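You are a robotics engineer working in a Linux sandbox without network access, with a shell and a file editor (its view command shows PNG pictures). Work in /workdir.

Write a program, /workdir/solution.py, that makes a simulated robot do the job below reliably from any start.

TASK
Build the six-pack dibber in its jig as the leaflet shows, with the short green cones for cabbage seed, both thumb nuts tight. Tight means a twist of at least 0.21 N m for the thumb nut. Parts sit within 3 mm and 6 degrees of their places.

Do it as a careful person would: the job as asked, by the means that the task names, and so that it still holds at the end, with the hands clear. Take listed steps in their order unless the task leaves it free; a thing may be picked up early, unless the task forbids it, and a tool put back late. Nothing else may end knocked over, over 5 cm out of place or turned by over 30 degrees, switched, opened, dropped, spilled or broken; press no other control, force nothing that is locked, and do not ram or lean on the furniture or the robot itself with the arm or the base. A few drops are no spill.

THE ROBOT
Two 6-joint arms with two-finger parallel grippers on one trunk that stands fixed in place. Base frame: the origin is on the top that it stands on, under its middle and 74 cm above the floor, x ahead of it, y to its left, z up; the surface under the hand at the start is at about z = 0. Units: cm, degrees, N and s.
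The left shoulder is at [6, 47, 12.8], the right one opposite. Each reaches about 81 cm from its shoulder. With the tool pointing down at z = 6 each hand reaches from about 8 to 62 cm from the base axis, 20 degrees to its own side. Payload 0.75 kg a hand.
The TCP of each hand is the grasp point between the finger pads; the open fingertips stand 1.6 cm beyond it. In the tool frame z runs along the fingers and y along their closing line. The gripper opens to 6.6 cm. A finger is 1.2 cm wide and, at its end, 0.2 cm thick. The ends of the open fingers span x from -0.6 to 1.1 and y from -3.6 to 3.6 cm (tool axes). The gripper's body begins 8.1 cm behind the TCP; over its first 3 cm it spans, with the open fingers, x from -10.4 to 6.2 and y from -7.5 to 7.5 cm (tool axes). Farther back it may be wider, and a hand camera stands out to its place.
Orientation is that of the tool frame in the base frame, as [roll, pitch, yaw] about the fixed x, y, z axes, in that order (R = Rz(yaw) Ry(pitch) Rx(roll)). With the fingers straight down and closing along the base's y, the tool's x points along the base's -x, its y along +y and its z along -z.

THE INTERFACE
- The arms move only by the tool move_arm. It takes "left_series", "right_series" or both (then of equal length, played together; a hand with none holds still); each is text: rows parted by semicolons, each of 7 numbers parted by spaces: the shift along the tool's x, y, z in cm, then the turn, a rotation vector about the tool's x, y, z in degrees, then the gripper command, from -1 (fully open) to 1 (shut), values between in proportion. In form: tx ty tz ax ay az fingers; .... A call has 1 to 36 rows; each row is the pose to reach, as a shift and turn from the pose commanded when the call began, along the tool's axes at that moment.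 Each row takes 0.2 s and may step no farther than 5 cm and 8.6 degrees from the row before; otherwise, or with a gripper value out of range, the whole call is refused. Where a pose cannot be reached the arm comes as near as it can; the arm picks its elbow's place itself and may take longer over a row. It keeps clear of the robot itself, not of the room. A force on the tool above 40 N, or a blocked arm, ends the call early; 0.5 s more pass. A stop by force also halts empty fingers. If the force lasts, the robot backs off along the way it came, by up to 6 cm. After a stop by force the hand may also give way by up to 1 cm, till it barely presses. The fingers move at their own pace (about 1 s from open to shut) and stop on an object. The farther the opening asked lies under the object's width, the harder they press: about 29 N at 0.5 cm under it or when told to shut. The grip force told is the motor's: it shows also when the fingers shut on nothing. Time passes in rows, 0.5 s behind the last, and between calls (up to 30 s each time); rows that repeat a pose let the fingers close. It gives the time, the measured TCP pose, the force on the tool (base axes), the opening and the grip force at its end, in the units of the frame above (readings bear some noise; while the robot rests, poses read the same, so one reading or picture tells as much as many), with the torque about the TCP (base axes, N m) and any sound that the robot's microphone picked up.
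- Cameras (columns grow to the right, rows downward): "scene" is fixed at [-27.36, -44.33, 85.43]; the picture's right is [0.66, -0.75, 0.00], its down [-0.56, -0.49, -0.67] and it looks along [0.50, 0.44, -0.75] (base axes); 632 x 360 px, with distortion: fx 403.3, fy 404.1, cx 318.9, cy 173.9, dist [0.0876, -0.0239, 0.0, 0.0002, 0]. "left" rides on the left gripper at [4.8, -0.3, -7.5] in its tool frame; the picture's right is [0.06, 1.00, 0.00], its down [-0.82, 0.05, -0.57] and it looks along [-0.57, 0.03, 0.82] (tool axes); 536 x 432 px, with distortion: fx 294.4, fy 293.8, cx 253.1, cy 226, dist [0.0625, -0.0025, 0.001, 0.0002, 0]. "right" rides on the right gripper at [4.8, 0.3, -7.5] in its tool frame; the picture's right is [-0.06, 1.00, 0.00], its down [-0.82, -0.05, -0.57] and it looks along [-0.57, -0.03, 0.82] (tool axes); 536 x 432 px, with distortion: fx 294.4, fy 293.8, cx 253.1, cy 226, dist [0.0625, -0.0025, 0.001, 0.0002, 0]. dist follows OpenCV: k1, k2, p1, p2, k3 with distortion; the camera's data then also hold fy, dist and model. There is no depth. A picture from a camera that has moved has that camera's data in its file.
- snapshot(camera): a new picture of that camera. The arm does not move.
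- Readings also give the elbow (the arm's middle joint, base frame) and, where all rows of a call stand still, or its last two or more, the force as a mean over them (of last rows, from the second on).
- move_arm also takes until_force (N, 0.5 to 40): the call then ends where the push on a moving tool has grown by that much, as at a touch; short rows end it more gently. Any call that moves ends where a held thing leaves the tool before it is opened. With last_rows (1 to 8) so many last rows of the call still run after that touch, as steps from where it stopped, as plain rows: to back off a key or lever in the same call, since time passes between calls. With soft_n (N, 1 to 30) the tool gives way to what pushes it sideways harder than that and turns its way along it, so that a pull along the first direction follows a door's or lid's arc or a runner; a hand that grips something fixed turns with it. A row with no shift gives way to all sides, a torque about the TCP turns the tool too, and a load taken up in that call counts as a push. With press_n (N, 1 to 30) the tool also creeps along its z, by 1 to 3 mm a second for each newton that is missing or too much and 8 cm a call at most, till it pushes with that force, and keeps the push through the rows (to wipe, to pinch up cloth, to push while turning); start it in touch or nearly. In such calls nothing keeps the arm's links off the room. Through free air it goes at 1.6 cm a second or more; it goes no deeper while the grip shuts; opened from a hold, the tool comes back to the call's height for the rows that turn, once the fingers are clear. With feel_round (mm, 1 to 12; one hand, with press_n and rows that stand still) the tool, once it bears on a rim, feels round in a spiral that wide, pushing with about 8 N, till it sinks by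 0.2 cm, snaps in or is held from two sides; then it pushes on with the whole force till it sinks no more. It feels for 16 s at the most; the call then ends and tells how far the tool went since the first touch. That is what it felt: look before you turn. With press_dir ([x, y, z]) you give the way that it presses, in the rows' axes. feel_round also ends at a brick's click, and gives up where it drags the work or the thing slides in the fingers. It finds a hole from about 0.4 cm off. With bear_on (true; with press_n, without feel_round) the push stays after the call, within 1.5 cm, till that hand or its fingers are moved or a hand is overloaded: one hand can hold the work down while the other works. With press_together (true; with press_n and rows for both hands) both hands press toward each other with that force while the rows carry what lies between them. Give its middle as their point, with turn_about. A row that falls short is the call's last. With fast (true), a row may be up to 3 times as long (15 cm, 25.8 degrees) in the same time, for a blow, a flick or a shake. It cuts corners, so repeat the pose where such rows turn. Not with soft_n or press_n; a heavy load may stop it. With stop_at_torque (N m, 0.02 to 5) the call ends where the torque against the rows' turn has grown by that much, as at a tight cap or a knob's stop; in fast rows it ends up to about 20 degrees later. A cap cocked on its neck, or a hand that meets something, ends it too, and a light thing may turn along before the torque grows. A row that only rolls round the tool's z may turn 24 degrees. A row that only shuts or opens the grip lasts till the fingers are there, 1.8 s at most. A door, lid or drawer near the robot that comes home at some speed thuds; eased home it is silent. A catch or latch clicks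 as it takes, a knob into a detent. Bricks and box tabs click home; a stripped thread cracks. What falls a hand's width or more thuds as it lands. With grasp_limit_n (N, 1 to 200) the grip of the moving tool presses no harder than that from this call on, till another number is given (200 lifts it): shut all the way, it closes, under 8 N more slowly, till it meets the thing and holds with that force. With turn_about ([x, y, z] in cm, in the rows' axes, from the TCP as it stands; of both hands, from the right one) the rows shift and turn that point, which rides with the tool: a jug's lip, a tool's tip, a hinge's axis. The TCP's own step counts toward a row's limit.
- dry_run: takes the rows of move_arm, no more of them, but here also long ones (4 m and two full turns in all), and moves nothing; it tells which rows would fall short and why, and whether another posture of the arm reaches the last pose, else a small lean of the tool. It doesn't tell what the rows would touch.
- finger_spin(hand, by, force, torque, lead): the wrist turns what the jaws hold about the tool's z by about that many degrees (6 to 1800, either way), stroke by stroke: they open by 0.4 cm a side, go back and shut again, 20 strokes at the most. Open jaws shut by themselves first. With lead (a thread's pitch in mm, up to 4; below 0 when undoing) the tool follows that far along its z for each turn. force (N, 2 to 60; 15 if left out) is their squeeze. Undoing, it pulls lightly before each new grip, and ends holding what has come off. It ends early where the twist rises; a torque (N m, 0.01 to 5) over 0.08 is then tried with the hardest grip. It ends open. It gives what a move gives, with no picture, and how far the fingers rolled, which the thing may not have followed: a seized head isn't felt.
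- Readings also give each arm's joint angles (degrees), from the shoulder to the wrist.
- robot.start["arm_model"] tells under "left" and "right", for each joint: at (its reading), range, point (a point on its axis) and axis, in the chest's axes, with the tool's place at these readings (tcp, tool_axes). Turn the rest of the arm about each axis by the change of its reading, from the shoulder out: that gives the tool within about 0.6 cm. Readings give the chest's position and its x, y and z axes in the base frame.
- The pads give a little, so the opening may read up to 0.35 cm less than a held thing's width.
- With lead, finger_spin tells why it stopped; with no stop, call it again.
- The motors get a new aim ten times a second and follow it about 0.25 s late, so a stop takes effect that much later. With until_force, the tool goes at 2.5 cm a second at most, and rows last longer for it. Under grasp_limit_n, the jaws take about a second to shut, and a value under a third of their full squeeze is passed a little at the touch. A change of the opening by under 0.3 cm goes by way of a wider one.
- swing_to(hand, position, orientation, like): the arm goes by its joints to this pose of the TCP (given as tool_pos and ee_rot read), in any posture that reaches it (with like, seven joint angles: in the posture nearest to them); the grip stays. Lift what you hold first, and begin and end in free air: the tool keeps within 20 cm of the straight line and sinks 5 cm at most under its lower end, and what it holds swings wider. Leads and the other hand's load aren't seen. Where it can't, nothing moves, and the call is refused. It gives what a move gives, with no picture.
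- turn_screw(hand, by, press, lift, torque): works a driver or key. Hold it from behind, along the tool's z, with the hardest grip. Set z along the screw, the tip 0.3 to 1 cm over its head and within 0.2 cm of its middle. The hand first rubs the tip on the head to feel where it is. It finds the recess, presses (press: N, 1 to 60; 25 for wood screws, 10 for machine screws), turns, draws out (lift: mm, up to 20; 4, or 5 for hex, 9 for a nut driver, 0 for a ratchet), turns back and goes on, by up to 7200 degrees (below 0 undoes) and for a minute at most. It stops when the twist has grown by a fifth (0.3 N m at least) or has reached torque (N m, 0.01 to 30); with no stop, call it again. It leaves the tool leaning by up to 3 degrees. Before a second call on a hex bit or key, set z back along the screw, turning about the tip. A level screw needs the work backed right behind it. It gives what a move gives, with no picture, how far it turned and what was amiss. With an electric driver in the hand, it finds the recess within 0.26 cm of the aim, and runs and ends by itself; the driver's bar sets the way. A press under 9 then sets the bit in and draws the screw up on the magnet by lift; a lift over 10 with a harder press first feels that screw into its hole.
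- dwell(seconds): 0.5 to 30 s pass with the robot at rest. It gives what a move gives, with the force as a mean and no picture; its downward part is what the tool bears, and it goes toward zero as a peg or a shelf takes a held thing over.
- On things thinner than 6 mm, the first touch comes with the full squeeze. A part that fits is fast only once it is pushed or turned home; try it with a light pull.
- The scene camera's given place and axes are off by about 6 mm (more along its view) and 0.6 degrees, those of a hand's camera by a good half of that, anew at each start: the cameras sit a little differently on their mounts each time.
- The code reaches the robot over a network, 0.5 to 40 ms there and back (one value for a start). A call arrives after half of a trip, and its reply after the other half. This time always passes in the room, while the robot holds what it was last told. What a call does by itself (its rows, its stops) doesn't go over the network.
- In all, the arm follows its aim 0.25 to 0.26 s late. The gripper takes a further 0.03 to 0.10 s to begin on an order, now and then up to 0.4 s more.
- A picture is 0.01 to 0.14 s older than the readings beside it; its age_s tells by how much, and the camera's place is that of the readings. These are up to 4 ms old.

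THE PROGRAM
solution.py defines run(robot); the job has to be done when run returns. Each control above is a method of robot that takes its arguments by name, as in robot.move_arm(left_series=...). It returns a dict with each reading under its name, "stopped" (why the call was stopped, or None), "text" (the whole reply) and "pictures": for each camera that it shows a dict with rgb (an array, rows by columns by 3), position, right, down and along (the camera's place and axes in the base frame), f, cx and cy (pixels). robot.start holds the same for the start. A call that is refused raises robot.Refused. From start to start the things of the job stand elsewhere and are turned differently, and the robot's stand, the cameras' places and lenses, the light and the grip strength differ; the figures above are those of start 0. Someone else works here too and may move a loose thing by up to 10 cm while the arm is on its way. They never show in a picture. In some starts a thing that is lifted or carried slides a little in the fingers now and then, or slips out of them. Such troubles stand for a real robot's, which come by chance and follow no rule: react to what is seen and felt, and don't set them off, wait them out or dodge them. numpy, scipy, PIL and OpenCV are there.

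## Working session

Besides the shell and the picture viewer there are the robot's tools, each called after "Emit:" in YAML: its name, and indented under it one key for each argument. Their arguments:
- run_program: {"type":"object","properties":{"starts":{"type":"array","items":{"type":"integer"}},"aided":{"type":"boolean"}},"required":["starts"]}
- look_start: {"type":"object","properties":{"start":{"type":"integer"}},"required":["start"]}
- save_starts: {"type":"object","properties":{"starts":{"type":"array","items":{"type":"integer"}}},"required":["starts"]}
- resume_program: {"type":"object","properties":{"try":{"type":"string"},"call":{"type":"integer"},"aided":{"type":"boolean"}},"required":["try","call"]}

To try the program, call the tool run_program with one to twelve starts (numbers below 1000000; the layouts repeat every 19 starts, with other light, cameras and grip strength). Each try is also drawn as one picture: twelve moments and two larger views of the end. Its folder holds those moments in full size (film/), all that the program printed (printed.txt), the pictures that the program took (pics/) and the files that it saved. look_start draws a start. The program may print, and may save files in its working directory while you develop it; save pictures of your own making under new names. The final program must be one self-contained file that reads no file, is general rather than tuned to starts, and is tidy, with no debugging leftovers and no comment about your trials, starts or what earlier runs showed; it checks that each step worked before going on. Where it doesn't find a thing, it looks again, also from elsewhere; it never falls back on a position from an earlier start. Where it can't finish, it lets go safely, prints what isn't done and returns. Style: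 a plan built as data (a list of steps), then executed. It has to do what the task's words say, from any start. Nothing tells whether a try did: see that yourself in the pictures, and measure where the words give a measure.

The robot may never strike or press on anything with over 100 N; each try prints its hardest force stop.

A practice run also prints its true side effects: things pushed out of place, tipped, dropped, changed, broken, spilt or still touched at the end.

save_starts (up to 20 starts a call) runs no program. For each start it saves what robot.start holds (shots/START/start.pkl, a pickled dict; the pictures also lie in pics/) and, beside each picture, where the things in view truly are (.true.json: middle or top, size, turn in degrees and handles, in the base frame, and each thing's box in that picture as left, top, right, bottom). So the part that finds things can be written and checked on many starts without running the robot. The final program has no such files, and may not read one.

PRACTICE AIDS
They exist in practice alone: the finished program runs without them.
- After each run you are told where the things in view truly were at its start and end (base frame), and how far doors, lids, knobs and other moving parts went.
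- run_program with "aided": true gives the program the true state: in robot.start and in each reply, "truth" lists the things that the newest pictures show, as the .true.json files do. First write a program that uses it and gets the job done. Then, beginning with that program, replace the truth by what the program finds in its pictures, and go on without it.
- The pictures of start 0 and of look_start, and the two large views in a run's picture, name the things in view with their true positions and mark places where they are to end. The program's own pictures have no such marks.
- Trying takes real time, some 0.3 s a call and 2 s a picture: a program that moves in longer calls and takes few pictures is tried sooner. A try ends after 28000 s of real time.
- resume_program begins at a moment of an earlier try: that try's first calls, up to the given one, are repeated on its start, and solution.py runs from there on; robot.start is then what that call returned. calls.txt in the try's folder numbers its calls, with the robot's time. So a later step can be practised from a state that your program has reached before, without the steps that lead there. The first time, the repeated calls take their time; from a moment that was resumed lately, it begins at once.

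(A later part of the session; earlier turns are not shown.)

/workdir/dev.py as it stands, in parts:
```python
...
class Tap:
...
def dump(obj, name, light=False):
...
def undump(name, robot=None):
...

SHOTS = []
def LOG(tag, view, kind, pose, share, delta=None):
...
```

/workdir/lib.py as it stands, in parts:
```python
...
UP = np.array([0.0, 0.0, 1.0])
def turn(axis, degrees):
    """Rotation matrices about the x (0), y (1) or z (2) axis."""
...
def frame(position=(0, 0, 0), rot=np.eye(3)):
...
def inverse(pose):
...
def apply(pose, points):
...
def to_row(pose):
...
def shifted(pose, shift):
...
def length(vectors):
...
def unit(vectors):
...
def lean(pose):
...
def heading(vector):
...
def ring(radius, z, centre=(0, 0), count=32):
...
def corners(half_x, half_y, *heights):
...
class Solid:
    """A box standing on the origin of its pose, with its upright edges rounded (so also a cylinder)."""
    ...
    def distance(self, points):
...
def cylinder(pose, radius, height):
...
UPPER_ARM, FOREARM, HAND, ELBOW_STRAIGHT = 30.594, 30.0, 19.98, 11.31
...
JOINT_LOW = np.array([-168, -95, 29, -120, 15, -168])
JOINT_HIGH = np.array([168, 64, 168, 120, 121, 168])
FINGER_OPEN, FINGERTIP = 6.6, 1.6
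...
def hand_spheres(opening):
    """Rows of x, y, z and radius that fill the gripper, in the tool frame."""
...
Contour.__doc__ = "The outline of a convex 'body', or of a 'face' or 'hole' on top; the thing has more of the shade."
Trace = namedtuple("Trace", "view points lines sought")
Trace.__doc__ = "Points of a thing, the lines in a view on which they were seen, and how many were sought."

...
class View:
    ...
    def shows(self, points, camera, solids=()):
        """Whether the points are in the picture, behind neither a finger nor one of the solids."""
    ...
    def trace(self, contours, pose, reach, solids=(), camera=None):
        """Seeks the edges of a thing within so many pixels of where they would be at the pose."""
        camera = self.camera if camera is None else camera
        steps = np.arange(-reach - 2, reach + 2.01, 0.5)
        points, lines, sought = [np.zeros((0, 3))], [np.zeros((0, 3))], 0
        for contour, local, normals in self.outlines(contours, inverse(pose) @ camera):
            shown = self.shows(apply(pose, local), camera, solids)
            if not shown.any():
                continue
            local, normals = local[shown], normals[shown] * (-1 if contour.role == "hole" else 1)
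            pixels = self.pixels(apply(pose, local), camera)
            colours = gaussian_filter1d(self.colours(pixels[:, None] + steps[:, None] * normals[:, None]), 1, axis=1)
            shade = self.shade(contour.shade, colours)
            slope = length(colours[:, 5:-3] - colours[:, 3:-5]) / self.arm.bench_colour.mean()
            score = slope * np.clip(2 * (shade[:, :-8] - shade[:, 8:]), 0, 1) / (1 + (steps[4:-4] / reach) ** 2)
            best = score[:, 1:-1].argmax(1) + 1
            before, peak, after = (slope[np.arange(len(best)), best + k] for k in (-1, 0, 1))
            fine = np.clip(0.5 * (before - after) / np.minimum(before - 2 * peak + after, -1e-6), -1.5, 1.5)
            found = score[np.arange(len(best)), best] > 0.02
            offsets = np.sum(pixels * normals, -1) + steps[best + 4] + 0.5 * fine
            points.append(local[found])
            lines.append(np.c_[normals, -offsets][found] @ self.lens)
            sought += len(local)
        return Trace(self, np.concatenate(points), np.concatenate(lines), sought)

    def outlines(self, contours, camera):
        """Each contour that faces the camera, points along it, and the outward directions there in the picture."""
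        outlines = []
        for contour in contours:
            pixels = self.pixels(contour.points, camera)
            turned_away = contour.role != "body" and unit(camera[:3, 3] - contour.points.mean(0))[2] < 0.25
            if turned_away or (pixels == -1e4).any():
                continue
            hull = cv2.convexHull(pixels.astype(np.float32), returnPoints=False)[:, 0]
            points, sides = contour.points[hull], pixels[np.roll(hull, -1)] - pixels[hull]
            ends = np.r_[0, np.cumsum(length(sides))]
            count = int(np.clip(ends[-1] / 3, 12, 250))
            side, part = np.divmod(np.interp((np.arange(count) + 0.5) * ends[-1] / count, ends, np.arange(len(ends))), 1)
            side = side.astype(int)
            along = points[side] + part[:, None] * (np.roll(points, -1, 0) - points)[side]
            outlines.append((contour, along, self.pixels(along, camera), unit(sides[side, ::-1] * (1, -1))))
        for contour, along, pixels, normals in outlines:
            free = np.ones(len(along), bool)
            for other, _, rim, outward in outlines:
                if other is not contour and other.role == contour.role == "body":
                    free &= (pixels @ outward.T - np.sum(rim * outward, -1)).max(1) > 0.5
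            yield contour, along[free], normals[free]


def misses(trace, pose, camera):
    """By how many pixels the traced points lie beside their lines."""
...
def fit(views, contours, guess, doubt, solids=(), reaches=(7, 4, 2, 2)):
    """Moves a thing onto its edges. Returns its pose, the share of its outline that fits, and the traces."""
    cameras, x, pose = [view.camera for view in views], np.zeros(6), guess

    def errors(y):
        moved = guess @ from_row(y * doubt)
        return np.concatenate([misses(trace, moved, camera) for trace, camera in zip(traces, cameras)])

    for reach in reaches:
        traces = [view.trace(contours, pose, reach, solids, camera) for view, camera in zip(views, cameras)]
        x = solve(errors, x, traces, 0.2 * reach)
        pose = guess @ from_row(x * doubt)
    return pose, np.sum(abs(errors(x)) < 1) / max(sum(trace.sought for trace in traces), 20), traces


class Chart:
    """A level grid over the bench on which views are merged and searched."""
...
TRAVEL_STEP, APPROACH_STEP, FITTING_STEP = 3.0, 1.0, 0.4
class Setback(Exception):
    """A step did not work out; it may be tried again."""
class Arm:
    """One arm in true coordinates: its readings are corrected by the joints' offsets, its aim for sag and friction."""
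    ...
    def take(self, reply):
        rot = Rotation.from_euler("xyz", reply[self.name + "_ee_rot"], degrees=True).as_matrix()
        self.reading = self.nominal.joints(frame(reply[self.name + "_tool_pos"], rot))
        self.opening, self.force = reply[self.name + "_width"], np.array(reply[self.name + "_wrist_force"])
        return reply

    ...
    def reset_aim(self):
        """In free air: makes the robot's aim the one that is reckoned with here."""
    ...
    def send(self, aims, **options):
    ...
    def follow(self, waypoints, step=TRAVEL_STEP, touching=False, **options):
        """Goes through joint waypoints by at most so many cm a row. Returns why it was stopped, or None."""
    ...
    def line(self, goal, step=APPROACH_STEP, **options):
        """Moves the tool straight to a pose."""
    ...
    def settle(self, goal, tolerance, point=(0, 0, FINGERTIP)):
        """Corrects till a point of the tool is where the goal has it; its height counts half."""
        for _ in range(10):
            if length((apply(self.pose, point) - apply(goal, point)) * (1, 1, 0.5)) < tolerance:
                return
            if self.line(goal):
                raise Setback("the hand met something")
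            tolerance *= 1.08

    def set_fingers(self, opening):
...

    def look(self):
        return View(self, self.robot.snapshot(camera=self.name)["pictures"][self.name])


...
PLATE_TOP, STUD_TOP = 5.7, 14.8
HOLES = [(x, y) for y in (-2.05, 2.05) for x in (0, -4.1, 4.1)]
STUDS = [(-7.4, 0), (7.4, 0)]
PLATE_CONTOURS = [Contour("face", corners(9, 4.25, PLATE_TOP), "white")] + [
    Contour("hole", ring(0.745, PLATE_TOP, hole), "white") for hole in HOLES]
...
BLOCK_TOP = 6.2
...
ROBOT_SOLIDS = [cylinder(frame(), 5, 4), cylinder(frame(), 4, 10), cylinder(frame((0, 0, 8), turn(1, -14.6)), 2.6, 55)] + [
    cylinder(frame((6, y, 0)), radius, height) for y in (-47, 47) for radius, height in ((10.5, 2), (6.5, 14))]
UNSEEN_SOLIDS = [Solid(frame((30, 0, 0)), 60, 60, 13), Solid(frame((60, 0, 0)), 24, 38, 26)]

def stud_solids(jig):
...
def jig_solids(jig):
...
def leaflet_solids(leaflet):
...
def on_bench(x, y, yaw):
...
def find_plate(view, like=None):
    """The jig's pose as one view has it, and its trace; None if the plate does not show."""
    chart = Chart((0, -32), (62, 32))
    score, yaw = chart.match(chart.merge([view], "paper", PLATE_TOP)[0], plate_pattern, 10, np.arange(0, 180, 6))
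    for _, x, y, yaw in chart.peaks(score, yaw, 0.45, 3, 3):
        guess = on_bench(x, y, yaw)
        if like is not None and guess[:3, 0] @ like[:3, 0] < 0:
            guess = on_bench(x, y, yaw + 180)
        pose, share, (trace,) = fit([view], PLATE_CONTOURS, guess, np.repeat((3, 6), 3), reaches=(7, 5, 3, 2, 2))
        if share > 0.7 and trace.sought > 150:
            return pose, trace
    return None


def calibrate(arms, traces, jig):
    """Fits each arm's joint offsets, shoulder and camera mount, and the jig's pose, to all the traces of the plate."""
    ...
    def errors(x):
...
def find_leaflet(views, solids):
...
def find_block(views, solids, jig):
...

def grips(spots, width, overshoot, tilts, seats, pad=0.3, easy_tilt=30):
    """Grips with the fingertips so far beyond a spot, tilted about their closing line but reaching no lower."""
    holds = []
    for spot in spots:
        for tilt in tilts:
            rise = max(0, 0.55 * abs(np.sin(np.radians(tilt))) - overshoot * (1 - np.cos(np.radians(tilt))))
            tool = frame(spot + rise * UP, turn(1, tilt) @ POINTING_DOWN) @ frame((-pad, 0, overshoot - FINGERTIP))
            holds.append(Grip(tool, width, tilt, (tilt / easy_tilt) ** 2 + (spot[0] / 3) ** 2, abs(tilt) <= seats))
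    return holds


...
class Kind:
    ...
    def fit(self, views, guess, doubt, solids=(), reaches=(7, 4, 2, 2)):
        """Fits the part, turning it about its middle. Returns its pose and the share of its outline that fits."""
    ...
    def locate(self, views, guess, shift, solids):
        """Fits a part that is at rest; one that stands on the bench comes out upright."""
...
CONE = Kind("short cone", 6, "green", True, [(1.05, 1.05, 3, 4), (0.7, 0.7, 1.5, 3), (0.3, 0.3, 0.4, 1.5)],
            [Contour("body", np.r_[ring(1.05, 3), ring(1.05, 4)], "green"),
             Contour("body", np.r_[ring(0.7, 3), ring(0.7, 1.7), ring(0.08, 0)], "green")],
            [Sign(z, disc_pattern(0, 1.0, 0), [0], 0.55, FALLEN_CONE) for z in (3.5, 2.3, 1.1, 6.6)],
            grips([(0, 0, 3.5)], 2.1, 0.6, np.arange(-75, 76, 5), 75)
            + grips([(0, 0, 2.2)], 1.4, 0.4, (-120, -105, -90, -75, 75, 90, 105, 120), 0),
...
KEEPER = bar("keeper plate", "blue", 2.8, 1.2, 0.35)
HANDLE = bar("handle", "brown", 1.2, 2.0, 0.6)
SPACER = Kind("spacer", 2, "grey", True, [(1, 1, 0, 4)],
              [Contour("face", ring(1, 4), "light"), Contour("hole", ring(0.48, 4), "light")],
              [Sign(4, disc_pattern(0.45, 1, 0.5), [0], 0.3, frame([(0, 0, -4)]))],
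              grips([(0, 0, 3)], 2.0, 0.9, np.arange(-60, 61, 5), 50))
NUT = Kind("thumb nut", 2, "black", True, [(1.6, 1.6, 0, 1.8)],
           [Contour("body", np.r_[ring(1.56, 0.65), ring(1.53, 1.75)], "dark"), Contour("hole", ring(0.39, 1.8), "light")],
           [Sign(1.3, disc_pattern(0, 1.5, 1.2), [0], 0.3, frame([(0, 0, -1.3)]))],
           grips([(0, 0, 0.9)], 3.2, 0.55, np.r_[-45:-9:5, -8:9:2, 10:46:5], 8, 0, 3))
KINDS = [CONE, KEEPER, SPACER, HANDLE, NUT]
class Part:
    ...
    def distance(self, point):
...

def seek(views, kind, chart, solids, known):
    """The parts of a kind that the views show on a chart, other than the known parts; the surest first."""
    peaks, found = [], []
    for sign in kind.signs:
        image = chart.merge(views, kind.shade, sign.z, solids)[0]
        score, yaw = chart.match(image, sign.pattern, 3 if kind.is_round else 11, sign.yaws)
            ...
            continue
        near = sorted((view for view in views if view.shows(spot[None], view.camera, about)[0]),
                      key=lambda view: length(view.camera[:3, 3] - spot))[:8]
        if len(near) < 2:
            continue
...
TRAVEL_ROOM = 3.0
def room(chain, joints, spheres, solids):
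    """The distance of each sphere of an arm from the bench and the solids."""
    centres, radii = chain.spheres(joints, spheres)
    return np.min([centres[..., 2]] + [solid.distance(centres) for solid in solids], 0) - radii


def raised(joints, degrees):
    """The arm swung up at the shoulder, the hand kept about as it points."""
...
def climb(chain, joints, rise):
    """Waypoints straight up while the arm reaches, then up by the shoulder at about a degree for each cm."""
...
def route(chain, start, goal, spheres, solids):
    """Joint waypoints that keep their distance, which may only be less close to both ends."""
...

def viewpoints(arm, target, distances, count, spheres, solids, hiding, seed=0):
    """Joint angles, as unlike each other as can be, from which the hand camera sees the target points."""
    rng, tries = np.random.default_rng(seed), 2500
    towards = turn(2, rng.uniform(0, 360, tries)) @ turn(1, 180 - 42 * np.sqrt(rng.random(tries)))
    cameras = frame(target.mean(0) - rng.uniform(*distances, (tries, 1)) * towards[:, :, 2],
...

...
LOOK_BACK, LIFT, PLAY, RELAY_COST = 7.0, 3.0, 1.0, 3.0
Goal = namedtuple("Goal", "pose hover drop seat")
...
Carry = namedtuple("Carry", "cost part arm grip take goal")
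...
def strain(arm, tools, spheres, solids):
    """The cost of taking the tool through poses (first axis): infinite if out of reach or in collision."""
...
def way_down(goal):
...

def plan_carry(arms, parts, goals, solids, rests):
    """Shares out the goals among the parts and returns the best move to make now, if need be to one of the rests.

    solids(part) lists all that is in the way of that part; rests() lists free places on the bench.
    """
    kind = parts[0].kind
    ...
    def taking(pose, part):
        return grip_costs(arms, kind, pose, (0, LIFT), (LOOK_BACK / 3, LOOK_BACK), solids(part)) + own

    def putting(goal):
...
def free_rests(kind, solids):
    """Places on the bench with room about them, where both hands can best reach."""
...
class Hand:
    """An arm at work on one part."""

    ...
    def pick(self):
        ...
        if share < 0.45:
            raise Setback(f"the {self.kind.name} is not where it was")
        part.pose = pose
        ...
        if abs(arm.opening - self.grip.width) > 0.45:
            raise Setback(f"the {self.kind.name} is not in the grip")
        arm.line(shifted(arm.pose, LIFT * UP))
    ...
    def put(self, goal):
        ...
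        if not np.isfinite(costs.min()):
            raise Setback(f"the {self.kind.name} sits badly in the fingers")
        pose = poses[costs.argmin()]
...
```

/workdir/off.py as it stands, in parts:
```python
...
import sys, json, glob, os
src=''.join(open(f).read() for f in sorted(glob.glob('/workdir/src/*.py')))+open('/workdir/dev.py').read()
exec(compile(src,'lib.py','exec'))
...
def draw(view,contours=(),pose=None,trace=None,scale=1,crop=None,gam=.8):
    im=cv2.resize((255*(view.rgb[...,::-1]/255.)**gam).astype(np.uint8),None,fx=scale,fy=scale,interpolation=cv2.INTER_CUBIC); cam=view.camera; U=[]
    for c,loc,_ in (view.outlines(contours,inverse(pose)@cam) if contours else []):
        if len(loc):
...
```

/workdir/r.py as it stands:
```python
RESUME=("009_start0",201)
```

```bash
cd /workdir && python - <<'EOF'
def sub(f, a, b):
    s=open(f).read(); assert s.count(a)==1,(f,a,s.count(a)); open(f,'w').write(s.replace(a,b))
f='src/20_view.py'
sub(f,'''Trace = namedtuple("Trace", "view points lines sought")
Trace.__doc__ = "Points of a thing, the lines in a view on which they were seen, and how many were sought."''',
'''Trace = namedtuple("Trace", "view points lines owners sought")
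Trace.__doc__ = "Points of a thing, the lines in a view on which they were seen, their contours, and the number sought of each."''')
sub(f,'''        points, lines, sought = [np.zeros((0, 3))], [np.zeros((0, 3))], 0
        for contour, local, normals in self.outlines(contours, inverse(pose) @ camera):
''','''        points, lines, owners, sought = [np.zeros((0, 3))], [np.zeros((0, 3))], [], np.zeros(len(contours))
        for index, contour, local, normals in self.outlines(contours, inverse(pose) @ camera):
''')
sub(f,'''            sought += len(local)
        return Trace(self, np.concatenate(points), np.concatenate(lines), sought)''','''            owners += [index] * found.sum()
            sought[index] = len(local)
        return Trace(self, np.concatenate(points), np.concatenate(lines), np.array(owners, int), sought)''')
sub(f,'''        for contour in contours:
            pixels''','''        for index, contour in enumerate(contours):
            pixels''')
sub(f,"outlines.append((contour, along,","outlines.append((index, contour, along,")
sub(f,"for contour, along, pixels, normals in outlines:","for index, contour, along, pixels, normals in outlines:")
sub(f,"for other, _, rim, outward in outlines:","for _, other, _, rim, outward in outlines:")
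sub(f,"yield contour, along[free]","yield index, contour, along[free]")
sub(f,'''    return pose, np.sum(abs(errors(x)) < 1) / max(sum(trace.sought for trace in traces), 20), traces
''','''    fitting = counted = 0
    for trace, camera in zip(traces, cameras):
        close = abs(misses(trace, pose, camera)) < np.maximum(1, 20 / length(apply(pose, trace.points) - camera[:3, 3]))
        weights = 40 / np.maximum(trace.sought, 40)
        fitting, counted = fitting + weights[trace.owners[close]].sum(), counted + weights @ trace.sought
    return pose, fitting / max(counted, 20), traces
''')
f='src/30_arm.py'
sub(f,'''        self.opening, self.force = reply[self.name + "_width"], np.array(reply[self.name + "_wrist_force"])
''','''        self.opening, self.twist = reply[self.name + "_width"], -rot[:, 2] @ reply[self.name + "_wrist_torque"]
''')
sub(f,'''    def look(self):''','''    def mean_twist(self):
        """The torque against the tool's roll, over a few readings."""
        twists = [self.twist]
        for _ in range(3):
            self.send(self.aim[None])
            twists.append(self.twist)
        return np.mean(twists)

    def look(self):''')
f='src/40_things.py'
sub(f,"trace.sought > 150","trace.sought.sum() > 150")
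sub(f,'''UNSEEN_SOLIDS = [''','''KEPT_FREE = [cylinder(frame((6, y, 0)), 10.9, 8.7) for y in (-47, 47)]
UNSEEN_SOLIDS = [''')
f='src/45_parts.py'
sub(f,"np.r_[-45:-9:5, -8:9:2, 10:46:5], 8, 0, 3)","(-45, -35, -27, -20, -13, 0, 13, 20, 27, 35, 45), 20, 10)")
sub(f,"seats, pad=0.3, easy_tilt=30)","seats, easy_tilt=30)")
sub(f,"frame((-pad, 0,","frame((-0.3, 0,")
sub(f,'''        near = sorted((view for view in views if view.shows(spot[None], view.camera, about)[0]),
                      key=lambda view: length(view.camera[:3, 3] - spot))[:8]
''','''        near = showing(views, spot, about)
''')
sub(f,'''def seek(''','''def showing(views, spot, solids):
    """The nearest views that show a spot."""
    return sorted((view for view in views if view.shows(spot[None], view.camera, solids)[0]),
                  key=lambda view: length(view.camera[:3, 3] - spot))[:8]


def seek(''')
f='src/50_routes.py'
sub(f,'''    """The distance of each sphere of an arm from the bench and the solids."""
    centres, radii = chain.spheres(joints, spheres)
    return np.min([centres[..., 2]] + [solid.distance(centres) for solid in solids], 0) - radii
''','''    """The distance of each sphere of an arm from the bench, the solids and, for the hand, the upper arm."""
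    centres, radii = chain.spheres(joints, spheres)
    out, upper_arm = centres - chain.shoulder, unit(centres[..., -1:, :] - chain.shoulder)
    own = length(out - np.clip(np.sum(out * upper_arm, -1), 0, UPPER_ARM)[..., None] * upper_arm) - 4
    own[..., len(spheres):] = np.inf
    return np.min([centres[..., 2], own] + [solid.distance(centres) for solid in solids], 0) - radii
''')
sub(f,"hiding, seed=0):","hiding, rng):")
sub(f,"    rng, tries = np.random.default_rng(seed), 2500\n","    tries = 2500\n")
f='src/55_grasps.py'
sub(f,"def plan_carry(arms, parts, goals, solids, rests):","def plan_carry(arms, parts, goals, solids, rests, dislike):")
sub(f,'''    solids(part) lists all that is in the way of that part; rests() lists free places on the bench.
''','''    solids(part) lists all that is in the way of that part; rests() lists free places on the bench;
    dislike is an added cost for each arm, turn of the part and grip.
''')
sub(f,"solids(part)) + own\n","solids(part)) + own + dislike\n")
EOF
cat > src/70_job.py <<'EOF'


# ---------------------------------------------------------------- the bench

PARKED = np.array([0.0, -22, 92, 0, 110, 0])
SURVEY = np.array([[7, 4, 82, -16, 106, -56], [85, -38, 118, -29, 111, -73], [29, 11, 52, -14, 102, -140],
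                   [91, -21, 95, -20, 72, -149], [104, -14, 83, 5, 112, 76], [39, -11, 90, 24, 69, 142],
                   [34, 14, 50, 38, 98, 121], [22, 18, 46, 36, 107, 111]], float)
SEEN = 0.55


def seats(jig, kind):
    """Where the parts of a kind go."""
    if kind is CONE:
        return [Goal(jig @ frame((*hole, PLATE_TOP - 3)), 3.8, 0.4, i) for i, hole in enumerate(HOLES)]
    z, drop = {KEEPER: (6.7, 0.2), SPACER: (7.9, 0.2), HANDLE: (11.9, 0.2), NUT: (STUD_TOP - 0.15, -0.3)}[kind]
    return [Goal(jig @ frame((*spot, z)), STUD_TOP + 0.6 - z, drop, i)
            for i, spot in enumerate(STUDS if kind.is_round else [(0, 0)])]


class Bench:
    """What is known of the bench, and the ways to learn more and to move the arms over it."""

    def __init__(self, robot):
        self.arms = [Arm(robot, "left"), Arm(robot, "right")]
        self.jig = self.leaflet = self.block = None
        self.views, self.plate_traces, self.parts = [], [], []
        self.rng, self.setbacks = np.random.default_rng(0), 0

    def hiding(self):
        """The known things that are not parts."""
        solids = list(ROBOT_SOLIDS)
        solids += jig_solids(self.jig) if self.jig is not None else []
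        solids += leaflet_solids(self.leaflet) if self.leaflet is not None else []
        return solids + ([Solid(self.block, 9.5, 5, BLOCK_TOP)] if self.block is not None else [])

    def in_sight(self, but=None):
        return self.hiding() + [solid for part in self.parts if part is not but for solid in part.solids()]

    def obstacles(self, but=None):
        solids = self.in_sight(but) + KEPT_FREE + (UNSEEN_SOLIDS[1:] if self.leaflet is None else [])
        return solids + ([Solid(self.block, 8.2, 3.6, BLOCK_TOP + 1)] if self.block is not None else UNSEEN_SOLIDS[:1])

    def loose(self, kind):
        return [part for part in self.parts if part.kind is kind and part.seat is None]

    def seated(self, kind):
        return [part for part in self.parts if part.kind is kind and part.seat is not None]

    def missing(self, kind):
        return kind.count - sum(part.kind is kind for part in self.parts)

    def free_seats(self, kind):
        return [goal for goal in seats(self.jig, kind) if goal.seat not in [part.seat for part in self.seated(kind)]]

    def travel(self, arm, goal, opening=None, part=None, held=None):
        """Takes an arm to joint angles, with the other arm out of the way; held is the part's pose in the hand."""
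        for other in self.arms:
            if other is not arm and abs(other.joints - PARKED).max() > 12:
                self.drive(other, PARKED)
        self.drive(arm, goal, opening, part, held)

    def drive(self, arm, goal, opening=None, part=None, held=None):
        spheres = hand_spheres(arm.opening)
        if opening is not None:
            spheres = np.r_[spheres, hand_spheres(opening)]
        if part is not None:
            load = part.kind.spheres()
            spheres = np.r_[spheres, np.c_[apply(held, load[:, :3]), load[:, 3]]]
        waypoints = route(arm.chain, arm.joints, goal, spheres, self.obstacles(part))
        arm.reset_aim()
        arm.asked_opening = arm.asked_opening if opening is None else opening
        stopped = arm.follow(waypoints)
        if stopped:
            raise Setback(stopped)

    def look_from(self, arm, places):
        views = []
        for joints in places:
            self.travel(arm, joints, FINGER_OPEN)
            views.append(arm.look())
        return views

    def viewpoints(self, arm, target, distances, count, hiding=()):
        return viewpoints(arm, target, distances, count, hand_spheres(FINGER_OPEN), self.obstacles(), hiding, self.rng)

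    def survey(self):
        """Views of the whole bench; from the second time on, from somewhat other places."""
        views, varied = [], bool(self.views)
        for arm in self.arms:
            places = np.clip(SURVEY + varied * self.rng.normal(0, (8, 2, 2, 8, 4, 25), SURVEY.shape), JOINT_LOW, JOINT_HIGH)
            free = room(arm.chain, places, hand_spheres(FINGER_OPEN), self.obstacles()).min(-1) > TRAVEL_ROOM
            views += self.look_from(arm, np.where(free[:, None], places, SURVEY))
        return views

    def look_about(self, spot):
        arm = self.arms[int(spot[1] < 0)]
        return self.look_from(arm, self.viewpoints(arm, ring(5, spot[2], spot, 8), (24, 34), 5, self.hiding()))

    def follow_plate(self, view):
        """The plate has some play in the jig."""
        pose, share, (trace,) = fit([view], PLATE_CONTOURS, self.jig, (0.15, 0.15, 0, 0, 0, 0.5), stud_solids(self.jig)
                                    + [solid for part in self.parts for solid in part.solids()])
        if share > 0.7 and trace.sought.sum() > 60:
            for part in self.parts:
                if part.seat is not None:
                    part.pose = pose @ inverse(self.jig) @ part.pose
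            self.jig = pose

    def review(self, views):
        """Brings all that is loose up to date with new views."""
        if self.block is not None and len(showing(views, apply(self.block, (0, 0, BLOCK_TOP + 0.1)), self.hiding())) > 1:
            self.block = None
        if self.block is None:
            self.block = find_block(views, self.hiding(), self.jig)
        for part in [part for part in self.parts if part.seat is None]:
            near = showing(views, part.middle, self.in_sight(part))
            if len(near) > 1 and part.kind.locate(near, part.pose, 0.02, self.in_sight(part))[1] < SEEN - 0.1:
                self.parts.remove(part)
        chart = Chart((-15, -58), (72, 58))
        for kind in KINDS:
            if self.missing(kind):
                solids = self.hiding() + [solid for part in self.parts if part.seat is not None for solid in part.solids()]
                self.parts += seek(views, kind, chart, solids, self.parts)[:self.missing(kind)]
        LOG_PARTS(self, views)

    def search(self, part, spot):
        """Looks for a part that is not where it should be: in the free seats, about a spot, then everywhere."""
        self.parts.remove(part)
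        views = self.look_about(spot)
        for goal in self.free_seats(part.kind):
            near = showing(views, apply(goal.pose, (0, 0, part.kind.height + 1)), self.hiding())
            if near and not self.parts_in(goal) and self.check_seat(part, goal, near):
                self.parts.append(part)
                break
        self.review(views)
        if any(self.missing(kind) for kind in KINDS):
            self.review(self.survey() + views)

    def parts_in(self, goal):
        return False

    def check_seat(self, part, goal, views):
        """Takes the part as seated if the views show it so."""
        pose, share = part.kind.fit(views, goal.pose, (0.1, 0.1, 0.15, 0.7, 0.7, 0.7), self.in_sight(part))
        LOG("placed", views[0], part.kind, pose, share, goal.pose)
        if share < SEEN or length(part.kind.middle(pose) - part.kind.middle(goal.pose)) > 0.5 or lean(pose) > 6:
            return False
        part.pose, part.seat = goal.pose, goal.seat
        return True
EOF
cat > src/80_fit.py <<'EOF'


# ---------------------------------------------------------------- handling the parts

class Hand:
    """An arm at work on one part."""

    def __init__(self, bench, part, arm, grip):
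        self.bench, self.part, self.kind, self.arm, self.grip = bench, part, part.kind, arm, grip
        self.held, self.share = inverse(grip.tool), None
        self.opening = min(grip.width + PLAY, FINGER_OPEN)

    def holds(self):
        return self.arm.asked_opening == 0 and abs(self.arm.opening - self.grip.width) < 0.45

    def tool_for(self, pose, rise=0.0):
        return shifted(pose, rise * UP) @ inverse(self.held)

    def approach(self):
        """Sees the part from close by, and brings the open fingers around it."""
        arm, part = self.arm, self.part
        self.bench.travel(arm, arm.chain.joints(self.tool_for(part.pose) @ frame(-LOOK_BACK * UP)), self.opening)
        view = arm.look()
        doubt = (0.4, 0.4, 0, 0, 0, 2) if lean(part.pose) < 0.1 else (0.1, 0.2, 0.1, 2, 2, 2)
        pose, share = self.kind.fit([view], part.pose, doubt, self.bench.in_sight(part), (12, 7, 4, 2))
        LOG("before", view, self.kind, pose, share, part.pose)
        if share < SEEN:
            raise Setback(f"the {self.kind.name} is not where it was")
        part.pose, grasp = pose, self.tool_for(pose)
        for goal, tolerance in ((grasp @ frame(-2.3 * UP), 0.2), (grasp, 0.08)):
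            if arm.line(goal):
                raise Setback("the hand met something")
            arm.settle(goal, tolerance)

    def close(self):
        self.arm.set_fingers(0)
        if not self.holds():
            raise Setback(f"the {self.kind.name} is not in the grip")

    def pick(self):
        self.approach()
        self.close()
        error = apply(inverse(self.arm.pose), self.part.middle) - self.kind.middle(self.held)
        self.held = shifted(self.held, error * (1, 0, 1))
        self.measure()
        if self.arm.line(shifted(self.arm.pose, LIFT * UP)):
            raise Setback(f"the {self.kind.name} did not come along")
        self.measure()

    def measure(self):
        """Sees how the part sits in the fingers. Depth and tilt are taken from the picture only once it has slid."""
        if not self.holds():
            raise Setback(f"the {self.kind.name} has left the grip")
        view, solids = self.arm.look(), jig_solids(self.bench.jig)
        tool = view.camera @ inverse(self.arm.mount)
        guess = tool @ self.held
        from_above = abs(unit(view.camera[:3, 3] - self.kind.middle(guess)) @ guess[:3, 2]) > 0.6 or not self.kind.is_round
        pose, share = self.kind.fit([view], guess, (0.2 * from_above, 0.1, 0.2 * (not from_above), 0, 0, 0.5), solids, (12, 7, 4, 2))
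        moved = length(pose[:3, 3] - guess[:3, 3])
        LOG("held", view, self.kind, pose, share, guess)
        if share < SEEN or self.share is not None and (moved > 0.12 or share < self.share - 0.2):
            if self.kind is NUT:
                raise Setback("the thumb nut has slid in the fingers")
            middle = frame((0, 0, self.kind.height / 2))
            pose, share = max((self.kind.fit([view], shifted(guess, -fall * UP) @ middle @ frame(rot=turn(1, tilt)) @ inverse(middle),
                                             (0.3, 0.1, 0.3, 1, 5, 1), solids, (16, 10, 6, 3, 2))
                               for fall in (0, 0.5) for tilt in (0, -10, 10)), key=lambda result: result[1])
            LOG("slid", view, self.kind, pose, share, guess)
            if share < SEEN:
                raise Setback(f"the {self.kind.name} sits badly in the fingers")
        self.part.pose, self.held, self.share = pose, inverse(tool) @ pose, share
        self.bench.follow_plate(view)

    def best_turn(self, goal):
        solids = self.bench.obstacles(self.part)
        tools = np.array([self.tool_for(goal.pose @ self.kind.turns, rise) for rise in way_down(goal)])
        costs = strain(self.arm, tools, hand_spheres(self.opening), solids)
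        if not np.isfinite(costs.min()):
            raise Setback(f"the {self.kind.name} sits badly in the fingers")
        if self.kind is NUT and goal.seat is not None:
            costs -= arcs(np.isfinite(costs))
        return self.kind.turns[costs.argmin()], arcs(np.isfinite(costs))[costs.argmin()]

    def put(self, goal):
        arm = self.arm
        turned, arc = self.best_turn(goal)
        above = arm.chain.joints(self.tool_for(goal.pose @ turned, goal.hover))
        self.bench.travel(arm, raised(above, 3), part=self.part, held=self.held)
        arm.follow([above], APPROACH_STEP)
        for attempt in range(4):
            self.measure()
            goal = goal if goal.seat is None else seats(self.bench.jig, self.kind)[goal.seat]
            pose = shifted(goal.pose @ turned, ring(0.1 * (attempt > 1), 0)[self.bench.rng.integers(32)])
            arm.settle(self.tool_for(pose, goal.hover), 0.05 if goal.seat is not None else 0.3, self.held[:3, 3])
            if self.lower(pose, goal):
                break
            arm.line(self.tool_for(pose, goal.hover))
        else:
            raise Setback(f"the {self.kind.name} does not go into its place")
        if self.kind is NUT and goal.seat is not None:
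            self.roll(shifted(pose, goal.drop * UP), 0, arc)
        self.withdraw(goal.hover - goal.drop)
        if goal.seat is None:
            self.part.pose = goal.pose
        else:
            view = arm.look()
            self.bench.follow_plate(view)
            if not self.bench.check_seat(self.part, seats(self.bench.jig, self.kind)[goal.seat], [view]):
                raise Setback(f"the {self.kind.name} is not in its place")

    def lower(self, pose, goal):
        """Lowers the part by stages, and tells whether it went all the way."""
        for rise in sorted({max(goal.hover - 1.6, goal.drop), goal.drop}, reverse=True):
            stopped = self.arm.line(self.tool_for(pose, rise), FITTING_STEP, touching=True)
            self.measure()
            lag = (apply(self.part.pose, self.kind.skin) - apply(pose, self.kind.skin))[:, 2].max() - max(rise, 0)
            LOG_TEXT("down %.1f lag %.2f" % (rise, lag))
            if stopped or lag > 0.6 and goal.seat is not None:
                return False
        return True

    def roll(self, pose, start, end, **options):
        """Turns the hand along a nut's thread, between two angles from the nut's pose."""
        angles = np.linspace(start, end, int(abs(end - start) / 10) + 2)[1:]
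        tools = self.tool_for(pose @ frame(-PITCH / 360 * angles[:, None] * UP, turn(2, -angles)))
        return self.arm.follow(self.arm.chain.joints(tools), touching=True, **options)

    def withdraw(self, rise):
        """Opens the fingers and takes them up and away."""
        arm = self.arm
        arm.set_fingers(max(self.opening, arm.opening))
        arm.follow(climb(arm.chain, arm.joints, max(rise, 2) + 3), APPROACH_STEP)

    def carry(self, goal):
        """Moves the part to the goal. After a setback it is put back, or else looked for."""
        origin = Goal(self.part.pose, LIFT, 0.1, None)
        try:
            self.pick()
            self.put(goal)
        except Setback as setback:
            LOG_TEXT(setback)
            self.rescue(origin)
            raise

    def rescue(self, origin):
        spot = self.part.middle
        if self.holds():
            spot = self.kind.middle(origin.pose)
            ...
        self.withdraw(3)
        self.bench.search(self.part, spot)


def arcs(free):
    """For each of the turns of a round part: by how many degrees the hand can roll on from there, clockwise."""
    return np.array([max(np.cumprod(np.roll(free[::-1], k + 1)).sum() - 1, 0) for k in range(len(free))]) * 360 / len(free)


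# ---------------------------------------------------------------- the thumb nuts

PITCH, NUT_HOME = 0.125, 13.9
SNUG, TIGHT, TWIST_PER_DEGREE = 0.09, 0.29, 0.006


class Spinner(Hand):
    """A hand that turns a nut on its stud, stroke by stroke."""

    def __init__(self, bench, nut):
        poses = frame(nut.pose[:3, 3]) @ NUT.turns
        options = [(arm, grip, arcs(np.isfinite(strain(
            arm, np.array([shifted(poses @ grip.tool, rise * UP) for rise in (-0.5, 1.5)]),
            hand_spheres(grip.width + 1.3), bench.obstacles(nut))))) for arm in bench.arms for grip in NUT.grips if grip.seats]
        arm, grip, arc = max(options, key=lambda option: option[2].max() - 2 * abs(option[1].tilt))
        if not arc.max():
            raise Setback("no hand can turn the thumb nut")
        super().__init__(bench, nut, arm, grip)
        self.opening, self.arc, self.turned, nut.pose = grip.width + 1.3, arc.max(), 0, poses[arc.argmax()]

    def regrip(self):
        """Opens, rolls back, and shuts again. Returns the twist that is read without a load."""
        arm, nut = self.arm, self.part
        if self.turned:
            arm.set_fingers(self.opening)
            arm.reset_aim()
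            nut.pose = shifted(nut.pose, -min(PITCH * self.turned / 360, nut.pose[2, 3] - NUT_HOME) * UP)
            if self.roll(nut.pose, self.turned, 0):
                raise Setback("the hand met something")
            arm.settle(self.tool_for(nut.pose), 0.08)
        idle, self.turned = arm.mean_twist(), 0
        self.close()
        return idle

    def advance(self, degrees, **options):
        """Turns on by so many degrees, as far as the stroke allows. Returns why it was stopped, or None."""
        start, self.turned = self.turned, min(self.turned + degrees, self.arc)
        stopped = self.roll(self.part.pose, start, self.turned, **options)
        if stopped:
            self.turned = max((heading(self.part.pose[:3, 0]) - heading((self.arm.pose @ self.held)[:3, 0]) + 10) % 360 - 10, 1)
        if not self.holds():
            raise Setback("the thumb nut has left the grip")
        return stopped

    def run_down(self):
        """Spins the nut till it bears on the handle."""
        for _ in range(int(4000 / self.arc)):
            idle = self.regrip()
            while self.turned < self.arc:
                stopped = self.advance(160, stop_at_torque=SNUG)
                LOG_TEXT("spin %d %.2f z %.2f %s" % (self.turned, self.arm.twist - idle, self.part.pose[2, 3], self.arm.pose[:3, 3]))
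                if stopped or self.arm.twist - idle > SNUG and self.arm.mean_twist() - idle > SNUG:
                    if self.part.pose[2, 3] < NUT_HOME + 0.35:
                        return
                    break
        raise Setback("the thumb nut does not run down")

    def tighten(self):
        """Turns on by small steps till the twist is read; a fresh grip keeps the nut from rolling off the pads."""
        step, twist = 4, 0
        for _ in range(8):
            idle, most = self.regrip(), 0
            while self.turned < min(self.arc, 45) and twist > most - 0.07:
                if self.advance(step):
                    break
                twist = self.arm.mean_twist() - idle
                LOG_TEXT("tight %d %.2f w %.2f" % (self.turned, twist, self.arm.opening))
                if twist > TIGHT:
                    return
                step, most = np.clip(0.4 * (TIGHT - twist) / TWIST_PER_DEGREE, 3, 12), max(most, twist)
        raise Setback("the thumb nut does not get tight")
EOF
cat > src/90_plan.py <<'EOF'


# ---------------------------------------------------------------- the steps

def find_jig(bench):
    if not bench.views:
        for arm in bench.arms:
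            arm.reset_aim()
            arm.line(shifted(arm.pose, (-5, 0, 7)), TRAVEL_STEP)
    views = bench.survey()
    bench.views += views
    for arm in bench.arms:
        arm.bench_colour = np.median(np.concatenate([view.rgb[view.clear > 0][::20] for view in views if view.arm is arm]), 0)
    for view in views:
        found = find_plate(view, bench.jig)
        if found:
            bench.jig = on_bench(*found[0][:2, 3], heading(found[0][:3, 0]))
            bench.plate_traces.append(found[1])
    if len(bench.plate_traces) < 2:
        raise Setback("the dibber plate is not to be seen")
    bench.jig = calibrate(bench.arms, bench.plate_traces, bench.jig)[0]
    bench.leaflet = find_leaflet(bench.views, bench.hiding())
    bench.block = find_block(bench.views, bench.hiding(), bench.jig)


def calibrate_hands(bench):
    for arm in bench.arms[::-1]:
        for joints in bench.viewpoints(arm, apply(bench.jig, corners(4, 2, PLATE_TOP)), (18, 30), 7):
            view, = bench.look_from(arm, [joints])
            bench.views.append(view)
            _, share, (trace,) = fit([view], PLATE_CONTOURS, bench.jig, np.repeat((0.7, 2), 3),
                                     stud_solids(bench.jig), (12, 7, 4, 2, 2))
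            found = (bench.jig, trace) if share > 0.6 and trace.sought.sum() > 150 else find_plate(view, bench.jig)
            if found:
                bench.plate_traces.append(found[1])
                bench.jig = calibrate(bench.arms, bench.plate_traces, bench.jig)[0]
    bench.jig, miss = calibrate(bench.arms, bench.plate_traces, bench.jig)
    LOG_TEXT("calibrated %d %.2f" % (len(bench.plate_traces), miss))
    if miss > 0.6 or min(sum(trace.view.arm is arm for trace in bench.plate_traces) for arm in bench.arms) < 6:
        raise Setback("the hands have not seen the plate well enough")


def find_parts(bench):
    bench.leaflet = None
    bench.leaflet = find_leaflet(bench.views, bench.hiding())
    bench.review(bench.views)
    if bench.leaflet is None or bench.block is None or any(bench.missing(kind) for kind in KINDS):
        bench.views += bench.survey()
        bench.review(bench.views)


def fit_all(bench, kind):
    for _ in range(3 * kind.count + 1):
        if not bench.free_seats(kind):
            return
        if not bench.loose(kind):
            bench.review(bench.survey())
        if not bench.loose(kind):
            raise Setback(f"a {kind.name} is not to be seen")
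        dislike = bench.setbacks * bench.rng.random((2, len(kind.turns), len(kind.grips)))
        carry = plan_carry(bench.arms, bench.loose(kind), bench.free_seats(kind), bench.obstacles,
                           lambda: free_rests(kind, bench.obstacles()), dislike)
        LOG_CARRY(bench, carry)
        carry.part.pose = carry.take
        Hand(bench, carry.part, carry.arm, carry.grip).carry(carry.goal)
        bench.setbacks = 0
    raise Setback(f"a {kind.name} does not get nearer to its place")


def turn_nut(bench, seat, work):
    fit_all(bench, NUT)
    nut, = [part for part in bench.seated(NUT) if part.seat == seat]
    hand = Spinner(bench, nut)
    LOG_CARRY(bench, Carry(hand.arc, nut, hand.arm, hand.grip, nut.pose, seats(bench.jig, NUT)[seat]))
    try:
        hand.approach()
        work(hand)
    finally:
        hand.withdraw(0)


def park(bench):
    for arm in bench.arms:
        bench.drive(arm, PARKED)


Step = namedtuple("Step", "words action arguments tries")
PLAN = [
    Step("find the jig with the dibber plate", find_jig, (), 3),
    Step("calibrate the hands on the plate", calibrate_hands, (), 3),
    Step("find the parts", find_parts, (), 2),
    Step("set the six short green cones in the plate", fit_all, (CONE,), 14),
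    Step("lay the keeper plate on the cones", fit_all, (KEEPER,), 8),
    Step("slide the two spacers onto the studs", fit_all, (SPACER,), 10),
    Step("lay the handle on the spacers", fit_all, (HANDLE,), 8),
    Step("start the two thumb nuts", fit_all, (NUT,), 12),
    Step("run the first thumb nut down", turn_nut, (0, Spinner.run_down), 4),
    Step("run the second thumb nut down", turn_nut, (1, Spinner.run_down), 4),
    Step("tighten the second thumb nut", turn_nut, (1, Spinner.tighten), 3),
    Step("tighten the first thumb nut", turn_nut, (0, Spinner.tighten), 3),
    Step("try the second thumb nut again", turn_nut, (1, Spinner.tighten), 3),
    Step("take the hands clear", park, (), 2),
]


def carry_out(robot, bench, step):
    for bench.setbacks in range(step.tries):
        try:
            step.action(bench, *step.arguments)
            return True
        except (Setback, robot.Refused) as setback:
            print(f"Setback in '{step.words}': {setback}")
    return False


def run(robot):
    bench = Bench(robot)
    for index, step in enumerate(PLAN):
        if not carry_out(robot, bench, step):
            carry_out(robot, bench, PLAN[-1])
            print("Not done: " + "; ".join(step.words for step in PLAN[index:-1] or PLAN[-1:]))
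            return
    print("The dibber is built and both thumb nuts are tight.")
EOF
python - <<'EOF'
s=open('/workdir/dev.py').read()
s=s[:s.index("SHOTS = []")]+'''SHOTS = []; TAP = None; STEP = 0
def LOG(tag, view, kind, pose, share, guess):
    m = frame((0, 0, kind.height / 2))
    SHOTS.append((tag, view, KINDS.index(kind), pose, share, guess, TAP and TAP.n)); print("  ", tag, round(share, 2), to_row(inverse(guess @ m) @ pose @ m))
def LOG_TEXT(t): print("  [%d]" % TAP.n, t)
def LOG_PARTS(b, views):
    print("  [%d] parts" % (TAP.n if TAP else 0), "leaflet", b.leaflet is not None, "block", b.block is not None and b.block[:2, 3], [(p.kind.name[:6], *p.middle.round(1).tolist(), int(lean(p.pose))) for p in b.parts if p.seat is None])
    SHOTS.append(("review", list(views), [(KINDS.index(p.kind), p.pose, p.seat) for p in b.parts], TAP and TAP.n))
def LOG_CARRY(b, c):
    dump((b, STEP), "b%d.pkl" % TAP.n, True)
    print("[%d]" % TAP.n, c.part.kind.name, c.part.middle, int(lean(c.part.pose)), c.arm.name, "tilt", c.grip.tilt, "cost", round(c.cost, 1), "seat", c.goal.seat, "" if c.goal.seat is not None else c.goal.pose[:3, 3])
'''
open('/workdir/dev.py','w').write(s)
s=open('/workdir/off.py').read().replace("for c,loc,_ in (view","for _,c,loc,_ in (view"); open('/workdir/off.py','w').write(s)
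EOF
cat > x8.py <<'EOF'
def run(robot):
    global TAP, STEP
    TAP = tap = Tap(robot); first = 0; b = None
    try:
        if RESUME:
            got = undump("/workdir/runs/%s/b%d.pkl" % RESUME[:2], tap); tap.n = RESUME[1]
            b, first = got if isinstance(got, tuple) else (got, RESUME[2])
            if not hasattr(b, "rng"): b.rng, b.setbacks = np.random.default_rng(0), 0
            if "left_tool_pos" in robot.start:
                for a in b.arms: a.take(robot.start)
        else:
            b = Bench(tap)
        for STEP in range(first, min(len(PLAN), LAST + 1)):
            if not carry_out(tap, b, PLAN[STEP]):
                print("GAVE UP", PLAN[STEP].words); break
            dump((b, STEP + 1), "b%d.pkl" % tap.n, True)
        else: print("DONE")
    except Exception: traceback.print_exc()
    print("calls", tap.n, "cpu", round(time.process_time())); dump((b, SHOTS), "job.pkl"); pickle.dump(tap.log, open("log.pkl", "wb"))
EOF
echo 'RESUME=("010_start0",325,7); LAST=99' > r.py; ./build.sh dev.py r.py x8.py; python -c "import lib"; python - <<'EOF'
import sys; sys.path.insert(0,'/workdir')
from lib import *
f=np.zeros(24,bool); f[[22,23,0,1,2,3]]=True; print(arcs(f))
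EOF
```

```text
[30. 45. 60. 75.  0.  0.  0.  0.  0.  0.  0.  0.  0.  0.  0.  0.  0.  0.
  0.  0.  0.  0.  0. 15.]
```

Emit:
resume_program:
  try: "010_start0"
  call: 325

```text
start 0: the program ran to its end; ended at 530 s after 0 calls; force stops 0; side effects: none; picture: runs/020_start0/film.png
truly, at the start (base frame, cm): short cone middle [36.1, 30.1, 2.0], turned -71.0 degrees; short cone middle [40.2, 24.2, 2.0], turned -161.0 degrees; short cone middle [33.1, 21.9, 2.0], turned 97.0 degrees; short cone middle [17.5, 12.7, 2.0], turned 64.0 degrees; short cone middle [12.2, 14.4, 2.0], turned -66.0 degrees; short cone middle [29.9, -19.8, 2.0], turned 128.0 degrees; keeper plate middle [9.5, -20.3, 0.6], turned -106.0 degrees; dibber handle middle [21.2, -30.5, 1.0], turned -89.0 degrees; spacer middle [42.8, -13.6, 2.0], turned -144.0 degrees; spacer middle [39.2, -8.7, 2.0], turned -163.0 degrees; thumb nut middle [20.9, 5.8, 0.9], turned -173.0 degrees; thumb nut middle [13.1, -34.9, 0.9], turned 139.0 degrees; dibber plate middle [30.0, -5.0, 9.7], turned -90.0 degrees; long cone middle [23.8, 27.3, 4.1], turned -84.0 degrees; cone block middle [26.5, 25.3, 3.1], turned -84.0 degrees; long cone middle [28.1, 32.4, 4.1], turned -84.0 degrees
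truly, at the end (base frame, cm): short cone middle [28.0, -9.2, 4.7], turned -168.0 degrees; short cone middle [27.8, -1.0, 4.7], turned -64.0 degrees; short cone middle [27.8, -5.1, 4.7], turned -22.0 degrees; keeper plate middle [30.0, -5.2, 7.3], turned -90.0 degrees; dibber handle middle [29.9, -5.2, 12.9], turned -90.0 degrees; spacer middle [29.9, 2.3, 9.9], turned -96.0 degrees; spacer middle [30.0, -12.5, 9.9], turned -67.0 degrees; thumb nut middle [20.9, 5.8, 0.9], turned -173.0 degrees; thumb nut middle [13.1, -34.9, 0.9], turned 139.0 degrees; dibber plate middle [29.9, -5.1, 9.7], turned -90.0 degrees; leaflet middle [56.7, -6.5, 13.3], turned -92.0 degrees; long cone middle [28.1, 32.4, 4.1], turned -84.0 degrees; long cone middle [23.8, 27.3, 4.1], turned -84.0 degrees; cone block middle [26.5, 25.3, 3.1], turned -84.0 degrees
Traceback (most recent call last):
  File "solution.py", line 1556, in run
    got = undump("/workdir/runs/%s/b%d.pkl" % RESUME[:2], tap); tap.n = RESUME[1]
  File "solution.py", line 1537, in undump
    return U(open(name, "rb")).load()
           ~~~~~~~~~~~~~~~~~~~~~~~~^^
TypeError: Trace.__new__() missing 1 required positional argument: 'sought'
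calls 0 cpu 0
```

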